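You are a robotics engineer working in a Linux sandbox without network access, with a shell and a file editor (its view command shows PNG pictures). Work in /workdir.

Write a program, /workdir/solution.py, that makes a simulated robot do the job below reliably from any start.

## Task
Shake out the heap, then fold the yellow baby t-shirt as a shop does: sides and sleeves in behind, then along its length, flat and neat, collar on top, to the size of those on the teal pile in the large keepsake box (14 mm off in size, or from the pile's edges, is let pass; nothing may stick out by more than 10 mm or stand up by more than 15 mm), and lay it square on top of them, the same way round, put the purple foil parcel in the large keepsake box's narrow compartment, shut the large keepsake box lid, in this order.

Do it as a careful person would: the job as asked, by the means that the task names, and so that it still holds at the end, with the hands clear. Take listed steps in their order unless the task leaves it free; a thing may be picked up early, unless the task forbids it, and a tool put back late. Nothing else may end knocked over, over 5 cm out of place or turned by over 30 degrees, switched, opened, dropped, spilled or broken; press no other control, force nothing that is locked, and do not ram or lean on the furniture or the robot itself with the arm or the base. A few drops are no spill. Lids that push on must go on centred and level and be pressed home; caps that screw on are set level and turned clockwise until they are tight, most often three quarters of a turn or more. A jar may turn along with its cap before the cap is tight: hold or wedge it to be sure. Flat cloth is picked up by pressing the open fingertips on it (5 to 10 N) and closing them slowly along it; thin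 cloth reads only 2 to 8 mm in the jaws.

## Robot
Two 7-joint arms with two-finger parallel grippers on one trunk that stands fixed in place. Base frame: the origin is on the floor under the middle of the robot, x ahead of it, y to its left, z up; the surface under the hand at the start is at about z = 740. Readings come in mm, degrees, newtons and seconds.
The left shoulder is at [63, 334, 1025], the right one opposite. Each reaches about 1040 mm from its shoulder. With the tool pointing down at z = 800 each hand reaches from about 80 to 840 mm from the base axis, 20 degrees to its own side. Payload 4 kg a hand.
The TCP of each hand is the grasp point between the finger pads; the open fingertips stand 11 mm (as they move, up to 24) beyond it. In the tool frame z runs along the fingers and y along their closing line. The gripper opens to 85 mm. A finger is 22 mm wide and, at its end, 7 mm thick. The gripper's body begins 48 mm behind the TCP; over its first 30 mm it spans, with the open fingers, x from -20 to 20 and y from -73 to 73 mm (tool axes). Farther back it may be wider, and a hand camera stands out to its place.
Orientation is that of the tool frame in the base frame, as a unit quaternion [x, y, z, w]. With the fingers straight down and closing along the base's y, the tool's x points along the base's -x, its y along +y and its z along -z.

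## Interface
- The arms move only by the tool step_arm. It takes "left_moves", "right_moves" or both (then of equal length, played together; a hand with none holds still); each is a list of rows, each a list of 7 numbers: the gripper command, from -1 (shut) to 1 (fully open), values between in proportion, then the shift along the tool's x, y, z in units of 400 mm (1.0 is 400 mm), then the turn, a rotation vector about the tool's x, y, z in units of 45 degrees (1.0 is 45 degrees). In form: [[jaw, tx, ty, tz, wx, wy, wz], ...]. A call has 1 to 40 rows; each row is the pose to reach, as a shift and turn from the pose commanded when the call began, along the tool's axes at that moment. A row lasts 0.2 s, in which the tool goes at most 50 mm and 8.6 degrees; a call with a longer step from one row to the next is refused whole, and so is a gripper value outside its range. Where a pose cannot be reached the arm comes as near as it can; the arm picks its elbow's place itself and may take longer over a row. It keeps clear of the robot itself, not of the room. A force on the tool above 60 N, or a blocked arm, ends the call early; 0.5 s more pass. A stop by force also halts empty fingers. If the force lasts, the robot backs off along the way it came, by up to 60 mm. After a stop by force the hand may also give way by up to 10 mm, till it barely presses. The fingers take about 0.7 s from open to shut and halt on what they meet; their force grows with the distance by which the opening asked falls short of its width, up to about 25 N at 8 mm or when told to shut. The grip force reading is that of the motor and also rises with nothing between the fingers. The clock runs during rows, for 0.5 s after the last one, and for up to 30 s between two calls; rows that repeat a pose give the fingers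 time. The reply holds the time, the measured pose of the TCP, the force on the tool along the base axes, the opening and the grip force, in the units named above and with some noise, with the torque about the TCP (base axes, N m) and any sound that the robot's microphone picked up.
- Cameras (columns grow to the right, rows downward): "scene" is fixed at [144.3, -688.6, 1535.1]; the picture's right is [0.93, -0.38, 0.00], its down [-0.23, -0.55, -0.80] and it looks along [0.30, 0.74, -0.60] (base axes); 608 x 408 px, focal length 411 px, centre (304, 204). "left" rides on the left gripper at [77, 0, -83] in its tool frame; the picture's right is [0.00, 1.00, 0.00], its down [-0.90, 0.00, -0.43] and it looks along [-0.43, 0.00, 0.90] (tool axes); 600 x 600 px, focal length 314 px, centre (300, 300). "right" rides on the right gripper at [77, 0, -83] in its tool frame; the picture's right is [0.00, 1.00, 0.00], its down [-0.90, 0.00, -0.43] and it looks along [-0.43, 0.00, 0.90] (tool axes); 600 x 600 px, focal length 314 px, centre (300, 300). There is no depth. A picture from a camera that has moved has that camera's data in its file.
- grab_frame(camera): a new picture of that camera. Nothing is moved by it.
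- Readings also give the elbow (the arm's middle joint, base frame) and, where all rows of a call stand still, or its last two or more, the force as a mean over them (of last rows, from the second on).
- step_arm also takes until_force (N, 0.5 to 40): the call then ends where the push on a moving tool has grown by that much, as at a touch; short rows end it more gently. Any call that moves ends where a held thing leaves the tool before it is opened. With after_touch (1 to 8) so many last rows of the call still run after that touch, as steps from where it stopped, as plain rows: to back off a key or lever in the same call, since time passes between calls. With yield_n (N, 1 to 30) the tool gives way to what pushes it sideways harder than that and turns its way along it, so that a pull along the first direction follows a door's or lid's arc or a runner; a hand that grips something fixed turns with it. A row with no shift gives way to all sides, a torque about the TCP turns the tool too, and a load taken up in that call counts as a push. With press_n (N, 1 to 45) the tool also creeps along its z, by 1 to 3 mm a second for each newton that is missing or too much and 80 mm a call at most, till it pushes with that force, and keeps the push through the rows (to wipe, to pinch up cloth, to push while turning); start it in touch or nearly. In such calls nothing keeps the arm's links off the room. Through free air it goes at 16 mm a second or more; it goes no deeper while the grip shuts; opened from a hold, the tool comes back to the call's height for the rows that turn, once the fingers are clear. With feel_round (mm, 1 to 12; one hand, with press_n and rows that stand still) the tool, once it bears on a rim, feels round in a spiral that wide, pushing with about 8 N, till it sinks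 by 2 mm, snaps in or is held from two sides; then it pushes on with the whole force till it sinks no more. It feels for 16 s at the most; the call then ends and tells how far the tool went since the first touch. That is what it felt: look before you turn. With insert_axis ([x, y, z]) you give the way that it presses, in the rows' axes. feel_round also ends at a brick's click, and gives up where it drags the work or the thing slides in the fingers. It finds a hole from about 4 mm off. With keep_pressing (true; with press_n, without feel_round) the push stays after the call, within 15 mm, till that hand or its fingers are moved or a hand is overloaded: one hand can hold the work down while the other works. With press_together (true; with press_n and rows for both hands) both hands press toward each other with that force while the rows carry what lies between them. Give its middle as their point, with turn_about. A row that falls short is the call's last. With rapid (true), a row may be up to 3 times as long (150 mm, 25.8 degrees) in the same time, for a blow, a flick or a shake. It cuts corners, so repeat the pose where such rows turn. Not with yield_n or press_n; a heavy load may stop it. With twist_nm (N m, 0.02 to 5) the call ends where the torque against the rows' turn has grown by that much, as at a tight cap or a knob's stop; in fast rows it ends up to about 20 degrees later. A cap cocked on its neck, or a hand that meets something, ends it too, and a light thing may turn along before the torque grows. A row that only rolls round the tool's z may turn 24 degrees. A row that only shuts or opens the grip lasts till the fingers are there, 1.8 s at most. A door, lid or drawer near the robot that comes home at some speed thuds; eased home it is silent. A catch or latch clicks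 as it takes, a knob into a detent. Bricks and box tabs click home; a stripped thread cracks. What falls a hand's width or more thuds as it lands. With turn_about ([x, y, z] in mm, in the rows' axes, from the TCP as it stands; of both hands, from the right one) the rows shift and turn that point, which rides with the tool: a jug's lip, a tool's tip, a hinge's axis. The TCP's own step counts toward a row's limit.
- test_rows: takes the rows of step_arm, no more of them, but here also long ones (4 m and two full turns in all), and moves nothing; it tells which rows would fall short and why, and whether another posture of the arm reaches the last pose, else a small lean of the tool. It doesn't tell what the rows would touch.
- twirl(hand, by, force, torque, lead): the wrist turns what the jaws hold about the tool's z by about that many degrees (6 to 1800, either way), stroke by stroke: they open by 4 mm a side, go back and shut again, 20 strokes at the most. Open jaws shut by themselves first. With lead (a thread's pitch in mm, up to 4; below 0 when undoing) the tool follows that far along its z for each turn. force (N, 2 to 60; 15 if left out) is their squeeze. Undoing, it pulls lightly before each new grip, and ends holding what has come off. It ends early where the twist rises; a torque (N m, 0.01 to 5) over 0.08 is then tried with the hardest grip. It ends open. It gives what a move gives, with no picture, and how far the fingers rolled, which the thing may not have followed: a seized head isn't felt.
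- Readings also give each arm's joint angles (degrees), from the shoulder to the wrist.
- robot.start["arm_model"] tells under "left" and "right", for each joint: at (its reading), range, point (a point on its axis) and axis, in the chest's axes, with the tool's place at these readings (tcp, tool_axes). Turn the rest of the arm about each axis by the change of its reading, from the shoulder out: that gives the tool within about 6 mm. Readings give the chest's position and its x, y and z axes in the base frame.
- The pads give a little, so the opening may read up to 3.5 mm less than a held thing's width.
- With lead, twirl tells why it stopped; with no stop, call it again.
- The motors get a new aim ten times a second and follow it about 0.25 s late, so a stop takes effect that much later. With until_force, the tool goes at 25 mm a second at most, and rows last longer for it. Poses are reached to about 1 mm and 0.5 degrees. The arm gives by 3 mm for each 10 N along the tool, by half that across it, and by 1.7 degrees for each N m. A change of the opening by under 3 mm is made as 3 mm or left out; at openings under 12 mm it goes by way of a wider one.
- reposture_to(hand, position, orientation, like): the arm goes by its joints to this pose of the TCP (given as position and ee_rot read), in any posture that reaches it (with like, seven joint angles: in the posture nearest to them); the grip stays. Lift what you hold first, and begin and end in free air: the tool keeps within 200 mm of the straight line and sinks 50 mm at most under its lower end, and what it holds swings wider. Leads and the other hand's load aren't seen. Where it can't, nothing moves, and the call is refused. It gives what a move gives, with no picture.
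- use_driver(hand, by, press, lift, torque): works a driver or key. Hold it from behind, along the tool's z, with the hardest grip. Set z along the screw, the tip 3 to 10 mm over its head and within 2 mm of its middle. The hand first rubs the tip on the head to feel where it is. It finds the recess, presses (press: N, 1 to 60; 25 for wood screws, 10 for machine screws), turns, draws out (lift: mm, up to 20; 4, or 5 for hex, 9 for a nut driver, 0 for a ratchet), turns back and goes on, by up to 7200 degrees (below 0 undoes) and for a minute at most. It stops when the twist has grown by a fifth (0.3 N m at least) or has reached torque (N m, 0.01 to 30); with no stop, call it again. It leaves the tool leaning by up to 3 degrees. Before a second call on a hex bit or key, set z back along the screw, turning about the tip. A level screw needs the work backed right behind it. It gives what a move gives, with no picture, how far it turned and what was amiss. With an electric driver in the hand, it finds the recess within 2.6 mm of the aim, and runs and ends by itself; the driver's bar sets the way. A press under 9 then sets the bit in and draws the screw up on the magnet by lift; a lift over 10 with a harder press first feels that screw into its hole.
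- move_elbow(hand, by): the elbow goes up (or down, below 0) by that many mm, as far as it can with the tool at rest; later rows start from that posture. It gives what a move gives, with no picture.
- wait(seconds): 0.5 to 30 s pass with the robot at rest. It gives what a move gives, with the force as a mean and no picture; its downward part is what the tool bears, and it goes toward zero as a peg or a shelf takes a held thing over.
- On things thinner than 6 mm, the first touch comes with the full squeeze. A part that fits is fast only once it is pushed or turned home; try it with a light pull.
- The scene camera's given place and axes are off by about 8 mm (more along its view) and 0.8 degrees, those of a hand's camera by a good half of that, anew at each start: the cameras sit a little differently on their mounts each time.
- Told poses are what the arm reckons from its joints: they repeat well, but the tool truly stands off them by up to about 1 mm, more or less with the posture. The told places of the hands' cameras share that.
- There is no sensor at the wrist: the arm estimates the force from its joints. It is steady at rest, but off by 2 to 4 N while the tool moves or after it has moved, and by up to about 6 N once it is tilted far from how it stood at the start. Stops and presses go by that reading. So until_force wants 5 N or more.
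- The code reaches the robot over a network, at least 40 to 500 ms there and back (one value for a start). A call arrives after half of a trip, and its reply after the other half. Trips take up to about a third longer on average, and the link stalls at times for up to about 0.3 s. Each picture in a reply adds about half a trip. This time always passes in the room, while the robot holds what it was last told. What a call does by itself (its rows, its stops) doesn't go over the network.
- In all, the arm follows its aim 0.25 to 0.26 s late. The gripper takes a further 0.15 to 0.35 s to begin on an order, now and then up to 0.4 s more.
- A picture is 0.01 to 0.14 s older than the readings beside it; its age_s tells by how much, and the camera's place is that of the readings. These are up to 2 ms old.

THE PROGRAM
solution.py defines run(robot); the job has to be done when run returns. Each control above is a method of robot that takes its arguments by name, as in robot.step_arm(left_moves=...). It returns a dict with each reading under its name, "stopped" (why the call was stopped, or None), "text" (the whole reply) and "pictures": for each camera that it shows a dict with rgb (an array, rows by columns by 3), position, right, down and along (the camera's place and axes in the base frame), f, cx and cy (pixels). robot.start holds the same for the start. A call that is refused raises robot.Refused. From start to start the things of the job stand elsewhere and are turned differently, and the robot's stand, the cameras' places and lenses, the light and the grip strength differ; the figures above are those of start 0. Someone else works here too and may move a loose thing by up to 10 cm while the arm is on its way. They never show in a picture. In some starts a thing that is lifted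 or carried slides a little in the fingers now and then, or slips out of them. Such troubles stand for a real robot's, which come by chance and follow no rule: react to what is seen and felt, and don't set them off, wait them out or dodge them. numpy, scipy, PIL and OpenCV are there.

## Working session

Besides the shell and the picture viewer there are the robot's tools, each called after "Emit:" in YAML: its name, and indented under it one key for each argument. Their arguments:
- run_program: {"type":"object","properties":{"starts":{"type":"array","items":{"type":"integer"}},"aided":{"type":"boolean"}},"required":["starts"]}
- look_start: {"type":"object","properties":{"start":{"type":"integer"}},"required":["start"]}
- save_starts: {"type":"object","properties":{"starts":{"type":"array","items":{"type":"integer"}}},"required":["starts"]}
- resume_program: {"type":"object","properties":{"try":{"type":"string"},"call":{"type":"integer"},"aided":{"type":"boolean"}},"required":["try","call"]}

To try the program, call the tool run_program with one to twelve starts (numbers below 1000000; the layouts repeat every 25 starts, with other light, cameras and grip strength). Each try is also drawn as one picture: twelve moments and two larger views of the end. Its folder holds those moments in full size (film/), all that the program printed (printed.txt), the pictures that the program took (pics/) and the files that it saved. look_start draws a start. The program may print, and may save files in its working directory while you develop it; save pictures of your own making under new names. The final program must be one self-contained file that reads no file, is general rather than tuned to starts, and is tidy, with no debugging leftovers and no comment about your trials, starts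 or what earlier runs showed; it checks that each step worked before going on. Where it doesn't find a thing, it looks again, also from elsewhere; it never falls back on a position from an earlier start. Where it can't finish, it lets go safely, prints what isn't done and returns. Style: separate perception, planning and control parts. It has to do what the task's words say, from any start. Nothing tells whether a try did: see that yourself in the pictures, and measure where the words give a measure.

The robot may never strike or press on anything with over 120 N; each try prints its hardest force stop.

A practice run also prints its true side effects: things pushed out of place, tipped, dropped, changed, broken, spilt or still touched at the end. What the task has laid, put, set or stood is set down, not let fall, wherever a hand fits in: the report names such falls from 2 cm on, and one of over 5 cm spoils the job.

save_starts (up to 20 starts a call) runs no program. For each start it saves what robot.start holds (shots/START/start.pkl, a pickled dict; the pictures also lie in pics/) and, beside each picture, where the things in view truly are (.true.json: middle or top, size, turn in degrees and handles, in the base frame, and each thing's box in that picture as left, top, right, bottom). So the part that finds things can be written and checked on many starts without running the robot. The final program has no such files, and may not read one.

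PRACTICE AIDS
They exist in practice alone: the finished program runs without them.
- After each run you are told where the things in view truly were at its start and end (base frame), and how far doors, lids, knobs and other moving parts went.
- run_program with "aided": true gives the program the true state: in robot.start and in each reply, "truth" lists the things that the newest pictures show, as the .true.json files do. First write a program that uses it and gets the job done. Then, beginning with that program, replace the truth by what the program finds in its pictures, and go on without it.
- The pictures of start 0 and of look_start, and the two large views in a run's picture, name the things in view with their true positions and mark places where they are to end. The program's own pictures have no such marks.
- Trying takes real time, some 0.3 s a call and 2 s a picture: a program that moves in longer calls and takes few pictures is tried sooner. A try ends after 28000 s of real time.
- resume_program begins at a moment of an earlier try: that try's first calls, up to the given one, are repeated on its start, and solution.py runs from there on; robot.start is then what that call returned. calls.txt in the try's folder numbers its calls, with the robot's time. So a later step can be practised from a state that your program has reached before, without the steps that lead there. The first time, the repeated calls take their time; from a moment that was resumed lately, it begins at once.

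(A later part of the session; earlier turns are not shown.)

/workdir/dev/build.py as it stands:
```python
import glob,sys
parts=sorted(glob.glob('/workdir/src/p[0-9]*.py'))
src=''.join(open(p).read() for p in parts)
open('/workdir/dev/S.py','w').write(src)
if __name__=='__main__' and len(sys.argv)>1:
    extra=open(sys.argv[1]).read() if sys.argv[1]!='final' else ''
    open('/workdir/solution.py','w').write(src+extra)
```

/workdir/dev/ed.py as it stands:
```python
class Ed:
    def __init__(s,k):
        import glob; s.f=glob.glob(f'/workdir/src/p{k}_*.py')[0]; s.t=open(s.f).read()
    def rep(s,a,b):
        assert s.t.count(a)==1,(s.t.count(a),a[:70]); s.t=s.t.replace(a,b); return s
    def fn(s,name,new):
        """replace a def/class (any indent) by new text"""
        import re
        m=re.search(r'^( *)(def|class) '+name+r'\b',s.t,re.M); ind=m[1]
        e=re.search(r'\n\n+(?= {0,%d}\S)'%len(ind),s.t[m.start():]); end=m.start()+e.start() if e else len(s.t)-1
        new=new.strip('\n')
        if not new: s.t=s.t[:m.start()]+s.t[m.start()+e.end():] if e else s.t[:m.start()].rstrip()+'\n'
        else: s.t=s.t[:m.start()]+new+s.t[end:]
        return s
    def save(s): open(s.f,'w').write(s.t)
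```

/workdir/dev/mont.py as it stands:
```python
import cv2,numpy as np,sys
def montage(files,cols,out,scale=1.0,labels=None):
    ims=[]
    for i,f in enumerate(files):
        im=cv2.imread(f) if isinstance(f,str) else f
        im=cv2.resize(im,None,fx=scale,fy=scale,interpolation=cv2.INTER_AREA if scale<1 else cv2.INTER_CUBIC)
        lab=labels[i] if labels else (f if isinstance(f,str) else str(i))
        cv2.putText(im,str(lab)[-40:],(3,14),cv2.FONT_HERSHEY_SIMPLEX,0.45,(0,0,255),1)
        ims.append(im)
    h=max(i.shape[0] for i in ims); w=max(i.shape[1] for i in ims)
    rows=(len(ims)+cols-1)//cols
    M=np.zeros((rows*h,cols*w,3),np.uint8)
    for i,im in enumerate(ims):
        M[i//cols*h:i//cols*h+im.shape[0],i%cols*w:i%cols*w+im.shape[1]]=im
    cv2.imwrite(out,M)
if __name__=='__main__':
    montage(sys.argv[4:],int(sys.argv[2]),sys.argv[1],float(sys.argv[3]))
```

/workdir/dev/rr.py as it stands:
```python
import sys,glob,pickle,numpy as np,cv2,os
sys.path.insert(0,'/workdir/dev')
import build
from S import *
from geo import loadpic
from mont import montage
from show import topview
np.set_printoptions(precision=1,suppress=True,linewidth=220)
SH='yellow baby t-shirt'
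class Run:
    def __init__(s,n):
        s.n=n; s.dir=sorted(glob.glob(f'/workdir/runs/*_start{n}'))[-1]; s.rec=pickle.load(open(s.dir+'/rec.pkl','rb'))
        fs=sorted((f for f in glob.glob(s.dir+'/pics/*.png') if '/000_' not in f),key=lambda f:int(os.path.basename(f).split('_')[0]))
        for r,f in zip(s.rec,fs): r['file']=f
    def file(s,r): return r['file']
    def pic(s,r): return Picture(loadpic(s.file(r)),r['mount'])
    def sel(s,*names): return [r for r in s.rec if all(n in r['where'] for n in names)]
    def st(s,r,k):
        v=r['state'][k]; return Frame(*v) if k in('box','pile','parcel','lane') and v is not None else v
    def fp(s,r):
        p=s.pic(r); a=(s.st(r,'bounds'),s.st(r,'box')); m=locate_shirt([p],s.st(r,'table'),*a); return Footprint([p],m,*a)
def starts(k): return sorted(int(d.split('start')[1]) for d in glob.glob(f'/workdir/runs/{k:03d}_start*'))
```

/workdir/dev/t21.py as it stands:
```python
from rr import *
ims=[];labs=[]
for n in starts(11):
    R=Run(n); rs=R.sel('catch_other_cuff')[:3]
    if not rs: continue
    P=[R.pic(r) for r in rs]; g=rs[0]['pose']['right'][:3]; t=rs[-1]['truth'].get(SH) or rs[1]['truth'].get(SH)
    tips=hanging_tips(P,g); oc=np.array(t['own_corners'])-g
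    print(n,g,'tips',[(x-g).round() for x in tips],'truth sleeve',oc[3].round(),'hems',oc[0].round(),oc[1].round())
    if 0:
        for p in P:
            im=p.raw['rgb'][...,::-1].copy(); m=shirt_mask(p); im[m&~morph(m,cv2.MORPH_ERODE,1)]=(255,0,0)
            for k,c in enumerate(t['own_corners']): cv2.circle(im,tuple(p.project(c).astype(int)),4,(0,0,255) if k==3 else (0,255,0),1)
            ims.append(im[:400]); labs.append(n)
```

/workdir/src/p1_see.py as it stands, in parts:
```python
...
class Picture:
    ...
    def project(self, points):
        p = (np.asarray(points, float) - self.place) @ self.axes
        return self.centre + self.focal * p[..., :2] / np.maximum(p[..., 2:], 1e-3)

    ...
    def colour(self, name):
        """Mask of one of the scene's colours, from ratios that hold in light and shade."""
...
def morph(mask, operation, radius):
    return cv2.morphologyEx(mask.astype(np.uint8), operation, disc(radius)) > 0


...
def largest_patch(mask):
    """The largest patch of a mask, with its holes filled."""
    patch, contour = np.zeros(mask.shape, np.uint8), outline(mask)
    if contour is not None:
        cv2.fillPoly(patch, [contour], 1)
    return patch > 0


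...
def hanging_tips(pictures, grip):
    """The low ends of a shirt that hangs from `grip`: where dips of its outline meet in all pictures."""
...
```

```bash
cd /workdir/dev; cat dry.py; cat lg.py; cat t22.py; cat clr.py
```

```text
"""kinematic dry run of the whole job with scripted perception"""
import build,sys,time,pickle,numpy as np,cv2,json
import S
from S import *
from kin import Kin
from geo import load
from scipy.spatial.transform import Rotation as Rot
np.set_printoptions(precision=0,suppress=True,linewidth=200)
EDGE=json.load(open('/workdir/dev/edges.json'))
class Fake:
    class Refused(Exception): pass
    def __init__(s,n):
        s.start,s.T=load(n); s.K={h:Kin(s.start,h) for h in HANDS}
        s.q={h:np.array(s.start[h+'_joint angles']) for h in HANDS}; s.w={h:85 for h in HANDS}; s.t=0; s.n=0
        s.p={h:np.array(s.start[h+'_position']) for h in HANDS}; s.R={h:Rot.from_quat(s.start[h+'_ee_rot']) for h in HANDS}
        s.issues=[]; s.job=None; s.held=3.; s.drift=0
    def reply(s,stopped=None):
        r=dict(t=s.t,stopped=stopped,text='')
        for h in HANDS:
            r.update({h+'_position':s.p[h].tolist(),h+'_ee_rot':s.R[h].as_quat().tolist(),h+'_gripper_width':max(s.w[h],s.held),h+'_joint angles':s.q[h].tolist()})
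        return r
    def where(s):
        f=sys._getframe(); names=[]
        while f:
            if f.f_code.co_filename.endswith('S.py') and isinstance(f.f_locals.get('self'),Job): names.append(f.f_code.co_name)
            f=f.f_back
        return '<'.join(names[:3])
    def step_arm(s,left_moves=None,right_moves=None,rapid=False,until_force=None):
        M={h:m for h,m in(('left',left_moves),('right',right_moves)) if m}; p0=dict(s.p); R0=dict(s.R); bad={}; worst=[99,99]
        n=len(next(iter(M.values()))); stopped=None
        if until_force: n=max(1,n-(7 if n<17 else 3)); stopped='touch'
        for i in range(n):
            B=[]
            for h,m in M.items():
                r=np.array(m[i]); p=p0[h]+R0[h].apply(r[1:4]*400); R=R0[h]*Rot.from_rotvec(r[4:]*45,degrees=True); f=3 if rapid else 1
                if np.linalg.norm(p-s.p[h])>50*f or np.degrees((s.R[h].inv()*R).magnitude())>8.6*f: bad['long']=(h,i,np.linalg.norm(p-s.p[h]).round(),np.degrees((s.R[h].inv()*R).magnitude()).round(1))
                q,ok=s.K[h].ik(p,R.as_matrix(),s.q[h],iters=12,margin=.5); s.p[h]=p; s.R[h]=R; s.w[h]=(r[0]+1)*42.5
                # pull the elbow back up, as the planner assumes
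                x=pose_of(p+TIP*R.apply([0,0,1]),R.as_matrix(),0.); arm=s.job.planner.arms[h]; e=arm.links(x,tool_axes(x))[0]
                _,_,P,A=s.K[h].fk(q); s.drift=max(s.drift,length(P[3]-e))
                if ELBOW:
                    Jm=np.vstack([np.cross(A,p-P).T/300,A.T]); null=np.linalg.svd(Jm)[2][-1]; de=np.cross(A[:3],P[3]-P[:3]).T@null[:3]
                    q=np.clip(q+np.degrees(np.clip(de@(e-P[3])/(de@de+300),-.08,.08))*null,s.K[h].lo+1,s.K[h].hi-1); q,ok=s.K[h].ik(p,R.as_matrix(),q,iters=8,margin=.5)
                s.q[h]=q
                if not ok: bad.setdefault('reach',(h,i,p.round(),q.round()))
            for h in HANDS:
                R=s.R[h].as_matrix(); x=pose_of(s.p[h]+TIP*R[:,2],R,0.); P=s.K[h].fk(s.q[h])[2]
                B.append(s.job.planner.arms[h].spheres(x,R,P[3],P[5],s.w[h]))
                if 'shut_lid'!=s.where()[:8]: worst[0]=min(worst[0],s.job.planner.room.clearance(*B[-1]))
                trunk=(length(B[-1][0][:-2,:2])-B[-1][1][:-2]-110)[B[-1][0][:-2,2]<1150]
                if len(trunk) and trunk.min()<0: bad['trunk']=(h,trunk.min().round())
            worst[1]=min(worst[1],Planner.gap(*B)); s.t+=.2
        s.t+=1; s.n+=1
        if worst[0]<3 and not(until_force or 'move_parcel' in s.where()): bad['room']=round(worst[0])
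        if worst[1]<5: bad['gap']=round(worst[1])
        if bad: s.issues.append((s.n,s.where(),bad))
        return s.reply(stopped)
    def reposture_to(s,hand,position,orientation,like):
        s.p[hand]=np.array(position); s.R[hand]=Rot.from_quat(orientation); s.q[hand],ok=s.K[hand].ik(s.p[hand],s.R[hand].as_matrix(),like); return s.reply()
    def grab_frame(s,camera):
        R=s.R[camera]; return dict(pictures={camera:dict(position=s.p[camera]+R.apply([77,0,-83]),right=R.apply([0,1,0]),down=R.apply([-.9,0,-.43]),along=R.apply([-.43,0,.9]),f=314,cx=300,cy=300)})
def poly_fp(pts,printed=0):
    F=Footprint.__new__(Footprint); pts=np.array(pts); F.chart=c=Chart(Frame(pts.mean(0),0.),360,360,1.)
    m=np.zeros(c.u.shape,np.uint8); cv2.fillPoly(m,[((pts-c.frame.origin)[:,:2]+360).astype(np.int32)],1); F.mask=m>0
    F.area=F.mask.sum(); F.cut_off=False; F.print_area=printed; F.middle=c.points[F.mask].mean(0); F.rim=resample(c.place(outline(F.mask)))
    F.depths=distance_transform_edt(F.mask)-distance_transform_edt(~F.mask); return F
FULL=[(12,0),(1,45),(31,98),(85,200),(135,170),(145,128),(355,128),(355,0)]; FOLDED=[(12,0),(1,45),(20,80),(355,80),(355,0)]; HALF=[(12,0),(1,45),(20,80),(180,80),(180,0)]
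def sym(l,r): return np.array(l+[(u,-v) for u,v in r[::-1]],float)
def dry(n):
    R=Fake(n); T=R.T; nar=T["large keepsake box's narrow compartment"]; a=nar['yaw']+90; box=Frame(np.array(nar['top'])+101*heading(a+90),a); box.origin[2]=740
    pc=T['purple foil parcel']; heap=np.r_[T['yellow baby t-shirt']['centre'][:2],740.]; J=R.job=Job(R); st=dict(k=0)
    S.find_table=lambda *a:(EDGE[n],1100,-1000,1100); S.locate_box=lambda *a:box; S.refine_box=lambda *a:box; S.find_pile=lambda *a:Frame(box.at(-3,32,44),box.yaw)
    S.find_parcel=lambda *a:J.parcel or Frame(np.r_[pc['centre'][:2],740.],pc['yaw']); S.locate_shirt=lambda *a:heap if J.shirt is None else J.shirt; S.calibrate_mount=lambda *a:np.zeros(6)
    S.hanging_tips=lambda p,g:[g+[10,60,-345]]
    def fp(*a):
        k=st['k']; st['k']+=1; L=J.lane; O=Frame(L.at(55,0),L.yaw)
        if k==0: return poly_fp([heap+d for d in ([-35,-95,0],[25,-105,0],[90,-50,0],[95,70,0],[0,85,0],[-70,80,0],[-60,-20,0])])
        if k==1: return poly_fp(L.at(*sym(*[[(70,0),(70,128),(290,128),(300,180),(350,175),(300,0)]]*2).T),300)
        return poly_fp(O.at(*[sym(FULL,FULL),sym(FULL,FULL),sym(FULL,FOLDED),sym(FULL,FOLDED),sym(FOLDED,FOLDED),sym(HALF,HALF)][k-2].T))
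    S.Footprint=fp
    t=time.time(); err=''
    try:
        for f in STEPS:
            R.held=38. if f=='stow_parcel' else 3.
            getattr(J,f)()
    except Setback as e:
        import traceback; err='FAIL %s @ %s'%(e,'>'.join(x.name for x in traceback.extract_tb(sys.exc_info()[2])[1:]))
    print(n,'lane',J.lane.origin,J.lane.yaw,'boxleft %.0f'%box.at(0,138)[1],'calls',R.n,'t %.0f cpu %.0f drift %.0f'%(R.t,time.time()-t,R.drift),err,flush=True)
    for i in R.issues[:5]: print('    ',*i)
    return J,R
ELBOW=True; STEPS=['survey','stack_shirt','stow_parcel','shut_lid']
if __name__=='__main__':
    if sys.argv[1]!='all': STEPS=['survey']+sys.argv[1].split(',')
    for n in map(int,sys.argv[2:]): dry(n)
import sys,glob,re
d=sorted(glob.glob(f'/workdir/runs/*_start{sys.argv[1]}'))[-1]; a,b=int(sys.argv[2]),int(sys.argv[3]); q=len(sys.argv)>4
for l in open(d+'/log.txt'):
    m=re.match(r'(\d+) ',l)
    if m and a<=int(m.group(1))<=b:
        l=re.sub(r'-?\d+\.\d*(?=[ \]])',lambda m:m.group(0) if 0 else '%g'%round(float(m.group(0)),1 if abs(float(m.group(0)))<10 or 730<float(m.group(0))<830 else 0),l)
        l=re.sub(r' +',' ',l).replace('[ ','[').replace(' ]',']')
        if not q: l=re.sub(r' q\[[^\]]*\]','',l)
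        l=re.sub(r'<[a-z_]+<[a-z_]+','',l)
        print(l.strip()[:330])
from rr import *
ims=[];labs=[]
for n in map(int,sys.argv[1:]):
    R=Run(n); L=R.st(R.rec[-1],'lane')
    rs=[r for r in R.sel('shirt_outline') if r['cam']=='left'][-7:]
    row=[topview(R.pic(r),L.at(225,0),235,2.5)[0] for r in rs]; row=[row[0]*0]*(7-len(row))+row
    b=[r for r in R.sel('lay_on_pile','box_view') if 'measure_box' not in r['where']]
    row.append(topview(R.pic(b[-1]),R.st(b[-1],'pile').origin+10*UP,141,1.5)[0] if b else row[0]*0)
    ims+=row; labs+=[n]+['']*7
    if b: print(n,b[-1]['truth'][SH]['top_z'])
montage(ims,8,'/workdir/view/a.png',1,labs)
"""clearance of the logged real postures from the true box"""
from rr import *
import re
from kin import Kin
from geo import load
def truebox(n):
    st,T=load(n%25); nar=T["large keepsake box's narrow compartment"]; a=nar['yaw']+90; box=Frame(np.array(nar['top'])+101*heading(a+90),a); box.origin[2]=740; return st,box
def check(n,limit=12):
    st,box=truebox(n); R=Run(n); K={h:Kin(st,h) for h in HANDS}; P=Planner(st,Room(740.,box)); out=[]
    for l in open(R.dir+'/log.txt'):
        if re.search('shut_lid|move_parcel|lay_on_pile |pat|FAILED',l[:60]):
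            if 'FAILED' in l: break
            continue
        for m in re.finditer(r' ([lr])\[([^\]]*)\] F\[[^\]]*\] w([\d.]+) el(\d+) q\[([^\]]*)\]',l):
            h='left' if m[1]=='l' else 'right'; x=np.array(m[2].split(),float); q=np.array(m[5].split(),float); J=K[h].fk(q)[2]
            c,r=P.arms[h].spheres(x,tool_axes(x),J[3],J[5],float(m[3])); d=P.room.distance(c)-r
            if d.min()<limit: out.append('%s%s %s real %.0f sph%d model %.0f el%s'%(l.split()[0],m[1],l.split()[2].split('<')[1 if '<' in l.split()[2] else 0][:12],d.min(),d.argmin(),P.body(h,x,float(m[3]))[1],m[4]))
    b=R.st(R.sel('shirt_outline')[0],'box'); print(n,'box err',box.local(b.origin),round(b.yaw-box.yaw,1),'|',' ; '.join(out)[:400])
if __name__=='__main__':
    for n in starts(int(sys.argv[1])): check(n)
```

```bash
cd /workdir/dev; cat > t24.py <<'E'
from rr import *
ims=[];labs=[]
for n in map(int,sys.argv[1:]):
    R=Run(n); rs=R.sel('catch_other_cuff')[:3]
    if not rs: continue
    P=[R.pic(r) for r in rs]; g=rs[0]['pose']['right'][:3]; t=rs[-1]['truth'].get(SH) or rs[1]['truth'].get(SH)
    tips=hanging_tips(P,g)
    for p in P:
        im=p.raw['rgb'][...,::-1].copy(); m=largest_patch(morph(morph(p.colour('rich yellow'), cv2.MORPH_CLOSE, 1), cv2.MORPH_OPEN, 3)); im[m&~morph(m,cv2.MORPH_ERODE,1)]=(255,0,0)
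        for k,c in enumerate(t['own_corners']): cv2.circle(im,tuple(p.project(c).astype(int)),4,(0,0,255) if k==3 else (0,255,0),1)
        for c in tips: cv2.drawMarker(im,tuple(p.project(c).astype(int)),(255,0,255),0,10)
        ims.append(im[40:340,100:500]); labs.append(n)
montage(ims,6,'/workdir/view/a.png',.8,labs)
E
python3 t24.py 2005 2007 2008 2022 2023 2000 2016 2011; python3 t21.py | cut -c1-220
```

```text
2000 [ 481.   150.  1249.5] tips [array([ -51.,   60., -317.]), array([  42.,   70., -317.])] truth sleeve [  51.   32. -333.] hems [ -62.   50. -324.] [  39.   31. -197.]
2003 [ 427.   150.  1249.4] tips [array([ -51.,   42., -357.]), array([  58.,   32., -352.])] truth sleeve [  45.   22. -349.] hems [ -62.   37. -362.] [  20.   28. -238.]
2005 [ 430.   145.5 1249.9] tips [array([ -50.,   21., -355.])] truth sleeve [  38.   32. -358.] hems [ -66.   14. -368.] [  18.   34. -244.]
2007 [ 529.   150.  1249.7] tips [array([ -52.,  -19., -353.])] truth sleeve [  25.   55. -351.] hems [ -69.    0. -361.] [  12.   42. -235.]
2008 [ 382.   -60.  1250.2] tips [array([ -64.,   32., -344.])] truth sleeve [  37.   25. -335.] hems [ -74.   31. -351.] [  26.   41. -230.]
2011 [ 478.   -60.  1249.6] tips [array([  22.,   77., -344.])] truth sleeve [  27.   47. -353.] hems [ -61.   -6. -357.] [   9.   66. -230.]
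2012 [ 529.   150.  1250.3] tips [array([  54.,   32., -355.]), array([ -55.,   36., -361.])] truth sleeve [  43.   16. -353.] hems [ -66.   34. -366.] [  33.   35. -240.]
2014 [ 328.    64.9 1249.7] tips [array([  36.,   74., -335.])] truth sleeve [  37.   31. -349.] hems [ -71.   11. -367.] [  20.   46. -239.]
2016 [ 325.   150.  1249.8] tips [array([ -54.,   15., -345.]), array([  36.,   77., -332.])] truth sleeve [  37.   40. -344.] hems [ -67.   -4. -360.] [  19.   61. -233.]
2019 [ 424.   150.  1249.7] tips [array([ -62.,   10., -362.]), array([  47.,   47., -348.])] truth sleeve [  38.   20. -355.] hems [ -76.   17. -366.] [  38.   50. -238.]
2022 [ 475.    30.5 1250. ] tips [array([ -55.,   39., -352.])] truth sleeve [  51.   23. -348.] hems [ -67.   39. -358.] [  12.   24. -237.]
2023 [ 475.   150.  1250.1] tips [array([  18.,   78., -319.])] truth sleeve [   8.   -6. -331.] hems [  19.   92. -321.] [  15.   -4. -200.]
```

View /workdir/view/a.png

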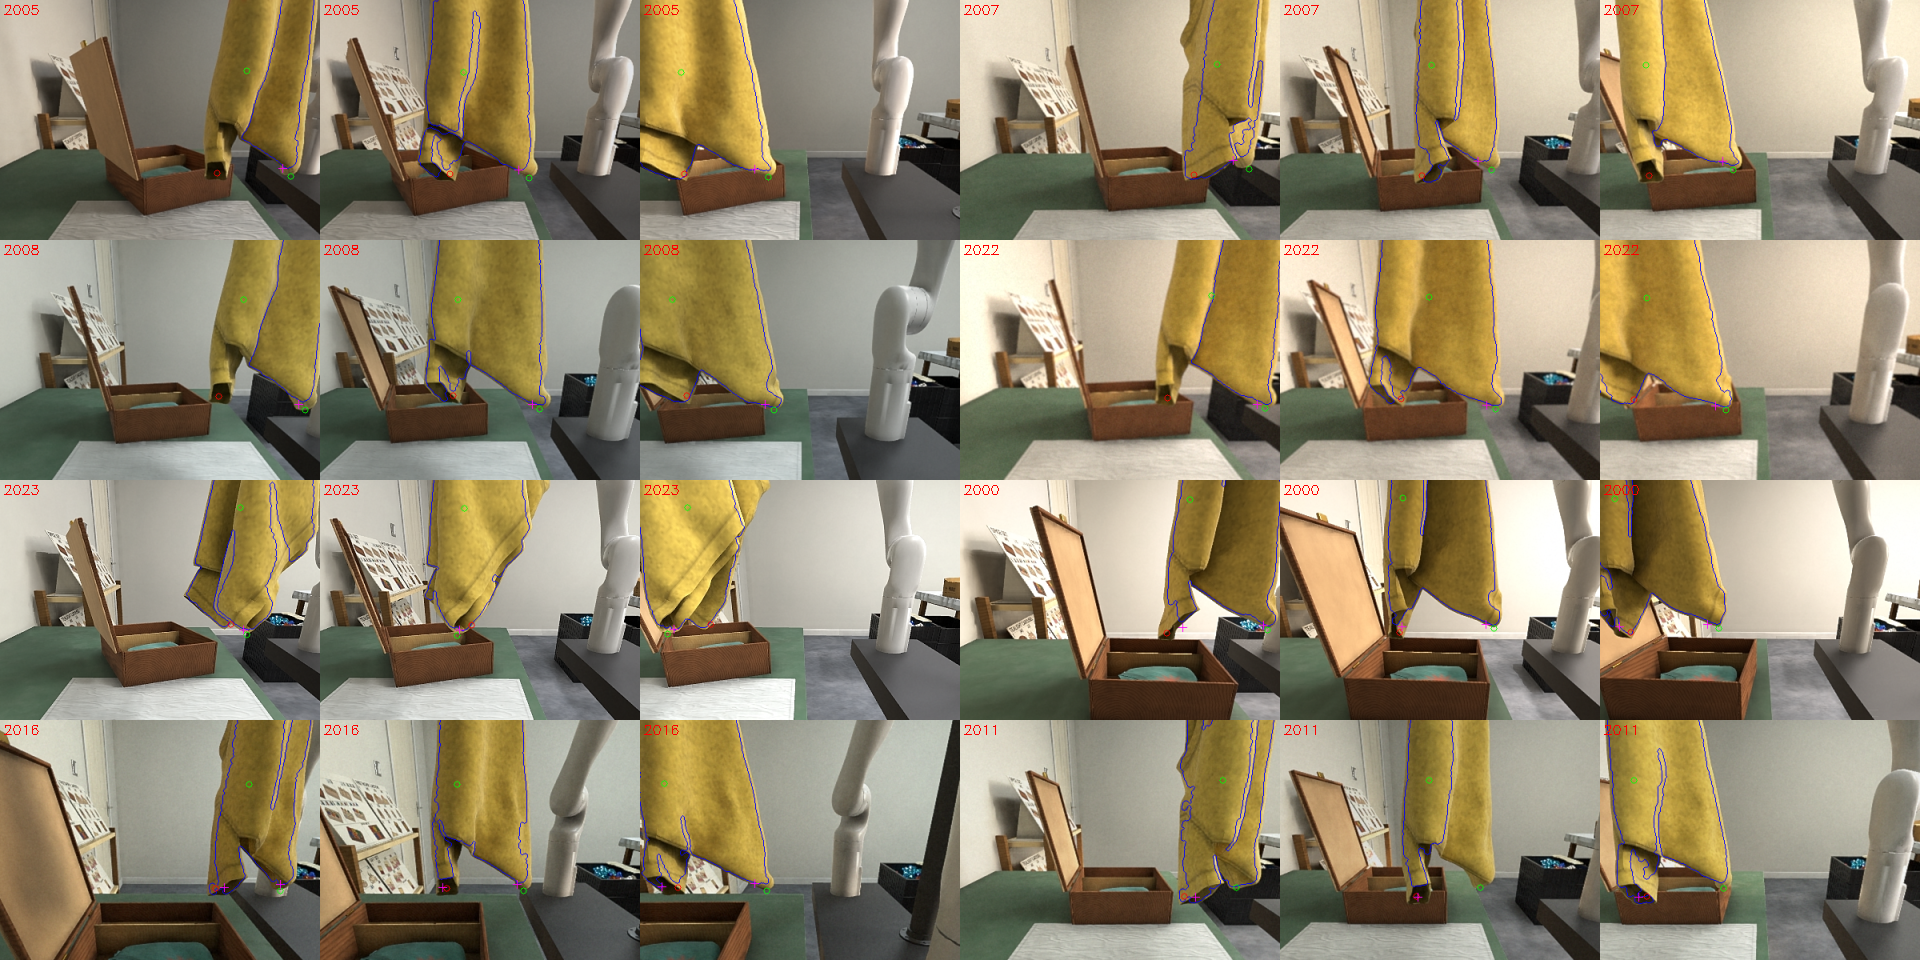

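```bash
cd /workdir/dev; cat > e1.py <<'E'
from ed import Ed
Ed(1).rep("""        cloth = largest_patch(morph(morph(p.colour('rich yellow'), cv2.MORPH_CLOSE, 1), cv2.MORPH_OPEN, 3))
""","""        cloth = hanging_cloth(p)
""").rep("def hanging_tips(",'''def hanging_cloth(picture):
    cloth = picture.colour('yellow') & morph(picture.colour('rich yellow'), cv2.MORPH_DILATE, 6)
    return largest_patch(morph(morph(cloth, cv2.MORPH_CLOSE, 2), cv2.MORPH_OPEN, 4))


def hanging_tips(''').save()
E
python3 e1.py; sed -i "s/m=largest_patch(morph(morph(p.colour('rich yellow'), cv2.MORPH_CLOSE, 1), cv2.MORPH_OPEN, 3))/m=hanging_cloth(p)/" t24.py; python3 t24.py 2005 2007 2008 2022 2023 2000 2016 2011 2003 2012 2014 2019; python3 t21.py | cut -c1-220
```

```text
2000 [ 481.   150.  1249.5] tips [array([ -51.,   58., -318.]), array([  52.,   46., -333.])] truth sleeve [  51.   32. -333.] hems [ -62.   50. -324.] [  39.   31. -197.]
2003 [ 427.   150.  1249.4] tips [array([ -52.,   43., -358.]), array([  58.,   34., -355.])] truth sleeve [  45.   22. -349.] hems [ -62.   37. -362.] [  20.   28. -238.]
2005 [ 430.   145.5 1249.9] tips [array([ -55.,   24., -360.]), array([  44.,   49., -354.])] truth sleeve [  38.   32. -358.] hems [ -66.   14. -368.] [  18.   34. -244.]
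2007 [ 529.   150.  1249.7] tips [array([  21.,   60., -356.])] truth sleeve [  25.   55. -351.] hems [ -69.    0. -361.] [  12.   42. -235.]
2008 [ 382.   -60.  1250.2] tips [array([ -66.,   37., -346.]), array([  40.,   51., -330.])] truth sleeve [  37.   25. -335.] hems [ -74.   31. -351.] [  26.   41. -230.]
2011 [ 478.   -60.  1249.6] tips [array([ -56.,   -0., -355.]), array([  23.,   72., -347.])] truth sleeve [  27.   47. -353.] hems [ -61.   -6. -357.] [   9.   66. -230.]
2012 [ 529.   150.  1250.3] tips [array([  54.,   27., -358.]), array([ -56.,   43., -361.])] truth sleeve [  43.   16. -353.] hems [ -66.   34. -366.] [  33.   35. -240.]
2014 [ 328.    64.9 1249.7] tips [array([ -62.,   21., -357.]), array([  35.,   62., -340.])] truth sleeve [  37.   31. -349.] hems [ -71.   11. -367.] [  20.   46. -239.]
2016 [ 325.   150.  1249.8] tips [array([ -58.,   16., -350.]), array([  36.,   82., -329.])] truth sleeve [  37.   40. -344.] hems [ -67.   -4. -360.] [  19.   61. -233.]
2019 [ 424.   150.  1249.7] tips [array([ -61.,   29., -359.]), array([  45.,   43., -351.])] truth sleeve [  38.   20. -355.] hems [ -76.   17. -366.] [  38.   50. -238.]
2022 [ 475.    30.5 1250. ] tips [array([  58.,   41., -351.]), array([ -57.,   41., -354.])] truth sleeve [  51.   23. -348.] hems [ -67.   39. -358.] [  12.   24. -237.]
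2023 [ 475.   150.  1250.1] tips [array([  19.,   81., -322.])] truth sleeve [   8.   -6. -331.] hems [  19.   92. -321.] [  15.   -4. -200.]
```

View /workdir/view/a.png

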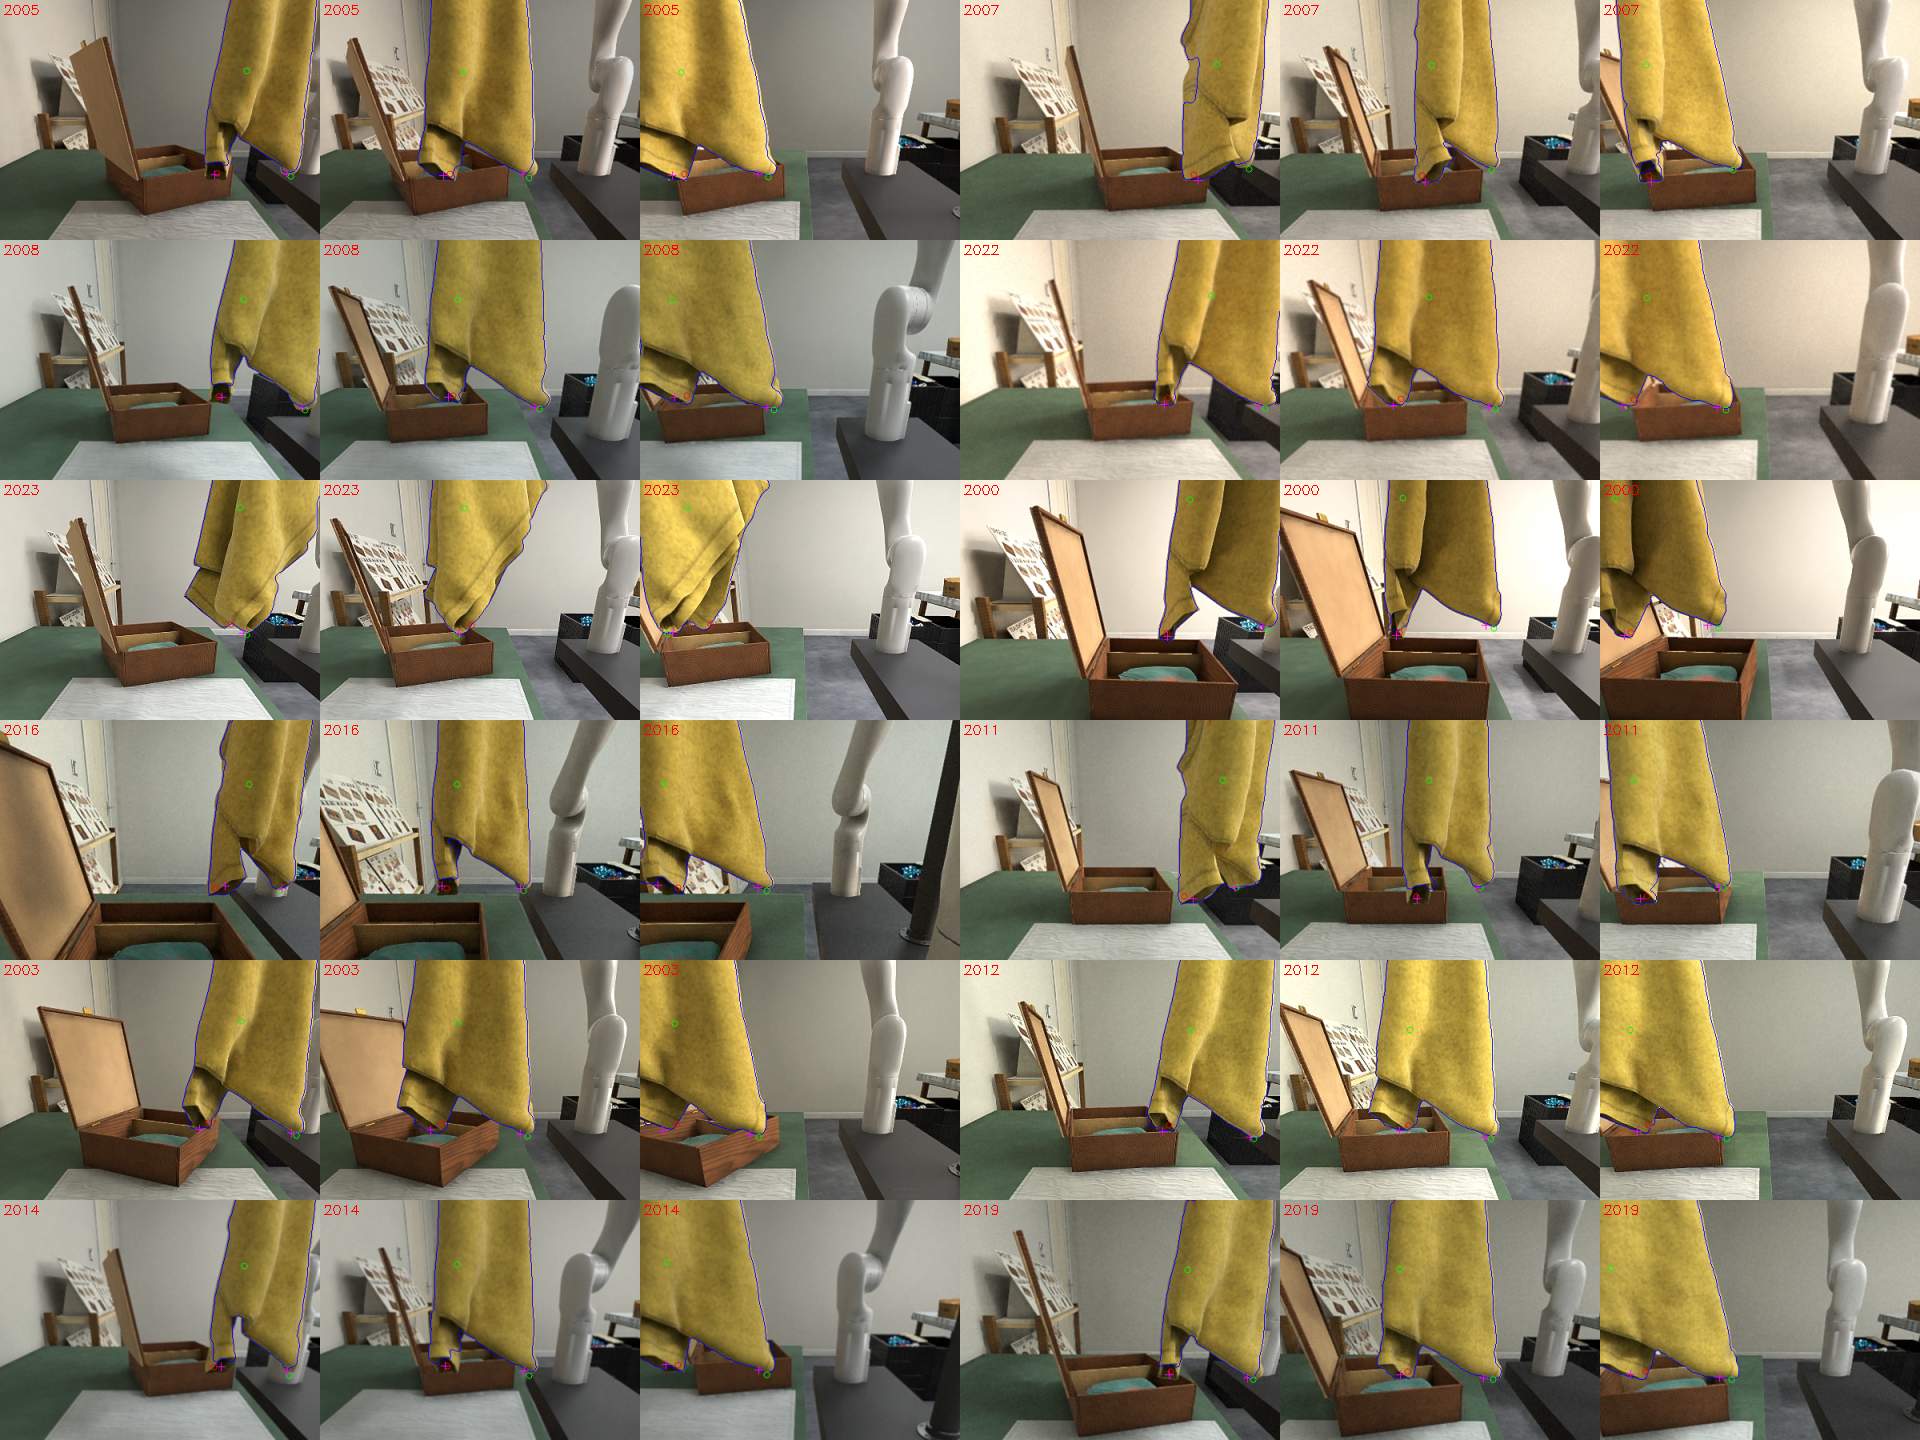

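```bash
cd /workdir/dev; for n in 2005 2014 2016; do echo == $n; grep -E "shut_lid" ../runs/011_start$n/log.txt | grep -v "File\|FAILED" | sed -E 's/ +/ /g' | cut -c1-420; done; grep -ho "STOP [^!]*" ../runs/011_*/log.txt | cut -c1-130 | sed -E 's/[0-9.]+/N/g' | sort | uniq -c
```

```text
== 2005
67 [196|840] shut_lid step 22 l[ 339.8 303.1 1170.6 20. -0.2 0.2] F[ 0.2 -0.2 1.4] w60.5 el1 q[ 4 -4 -1 83 0 101 -25] r[ 567.4 73.2 1047.5 146.7 60.7 -38.8] F[0.8 3.7 3.6] w60.5 el56 q[77 54 23 62 54 82 68] !! left hand out of reach, approached as far as the arm can: row 21 (row 21: the arm would meet the other arm; short by 4.0 mm and 0.0 degrees)
== 2014
58 [141|609] shut_lid step 12 l[ 338.2 230.5 1168.9 20.2 0.1 0. ] F[ 2.1 -0.6 -0.1] w60.3 el10 q[-26 -1 -44 80 -1 100 -38] r[ 590.5 -421.9 1114. -75. 1.2 5.5] F[ 0.3 0.6 -0.4] w60.3 el140 q[-172 -45 -101 42 -56 118 -38] 
59 [142|610] shut_lid step 4 r[ 592.8 -414.2 1040.1 -74.9 1.5 5.5] F[1.6 0. 0.7] w60.3 el187 q[-165 -49 -99 58 -55 107 -31] 
60 [144|612] shut_lid step 1 r[ 592.8 -414.2 1040.2 -74.9 1.5 5.5] F[1.6 0.1 0.5] w44.4 el187 q[-165 -49 -99 58 -55 107 -31] 
61 [147|616] shut_lid step 20 r[ 434.1 -460. 1020.4 -70.6 33. 25.2] F[-1.1 1.7 1.2] w44.4 el237 q[-175 -35 -88 112 -65 104 30] !! right hand out of reach, approached as far as the arm can: row 11 (row 11: joint 1 at its end (1 is at the shoulder); short by 21.0 mm and 4.0 degrees)
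== 2016
60 [154|611] shut_lid step 19 l[ 340.9 608.9 1165. 20. -0.3 -0.4] F[-1.1 0.6 -1.5] w60.1 el11 q[-46 13 -2 66 0 102 25] r[ 622.5 -50.5 1068.2 -97. -3.5 79.8] F[ 1.9 -12.5 19.3] w60.7 el64 q[ 7 50 23 75 -90 103 -64] 
      7 STOP stopped in row N (left hand): the force on the tool changed by as much as was asked; the commanded pose now lies on the row'
      7 STOP stopped in row N (left hand): the force on the tool changed by as much as was asked; the commanded pose now lies on the row's
      2 STOP stopped in row N (left hand): the held thing left the tool; the commanded pose is now the measured one 
      1 STOP stopped in row N (right hand): the arm was blocked; the commanded pose is now the measured one
      4 STOP stopped in row N (right hand): the force on the tool changed by as much as was asked; the commanded pose now lies on the row
      1 STOP stopped in row N (right hand): the force on the tool passed its limit at N N (the readings are from after the stop); the com
      1 STOP stopped in row N (right hand): the held thing left the tool; the commanded pose is now the measured one 
```

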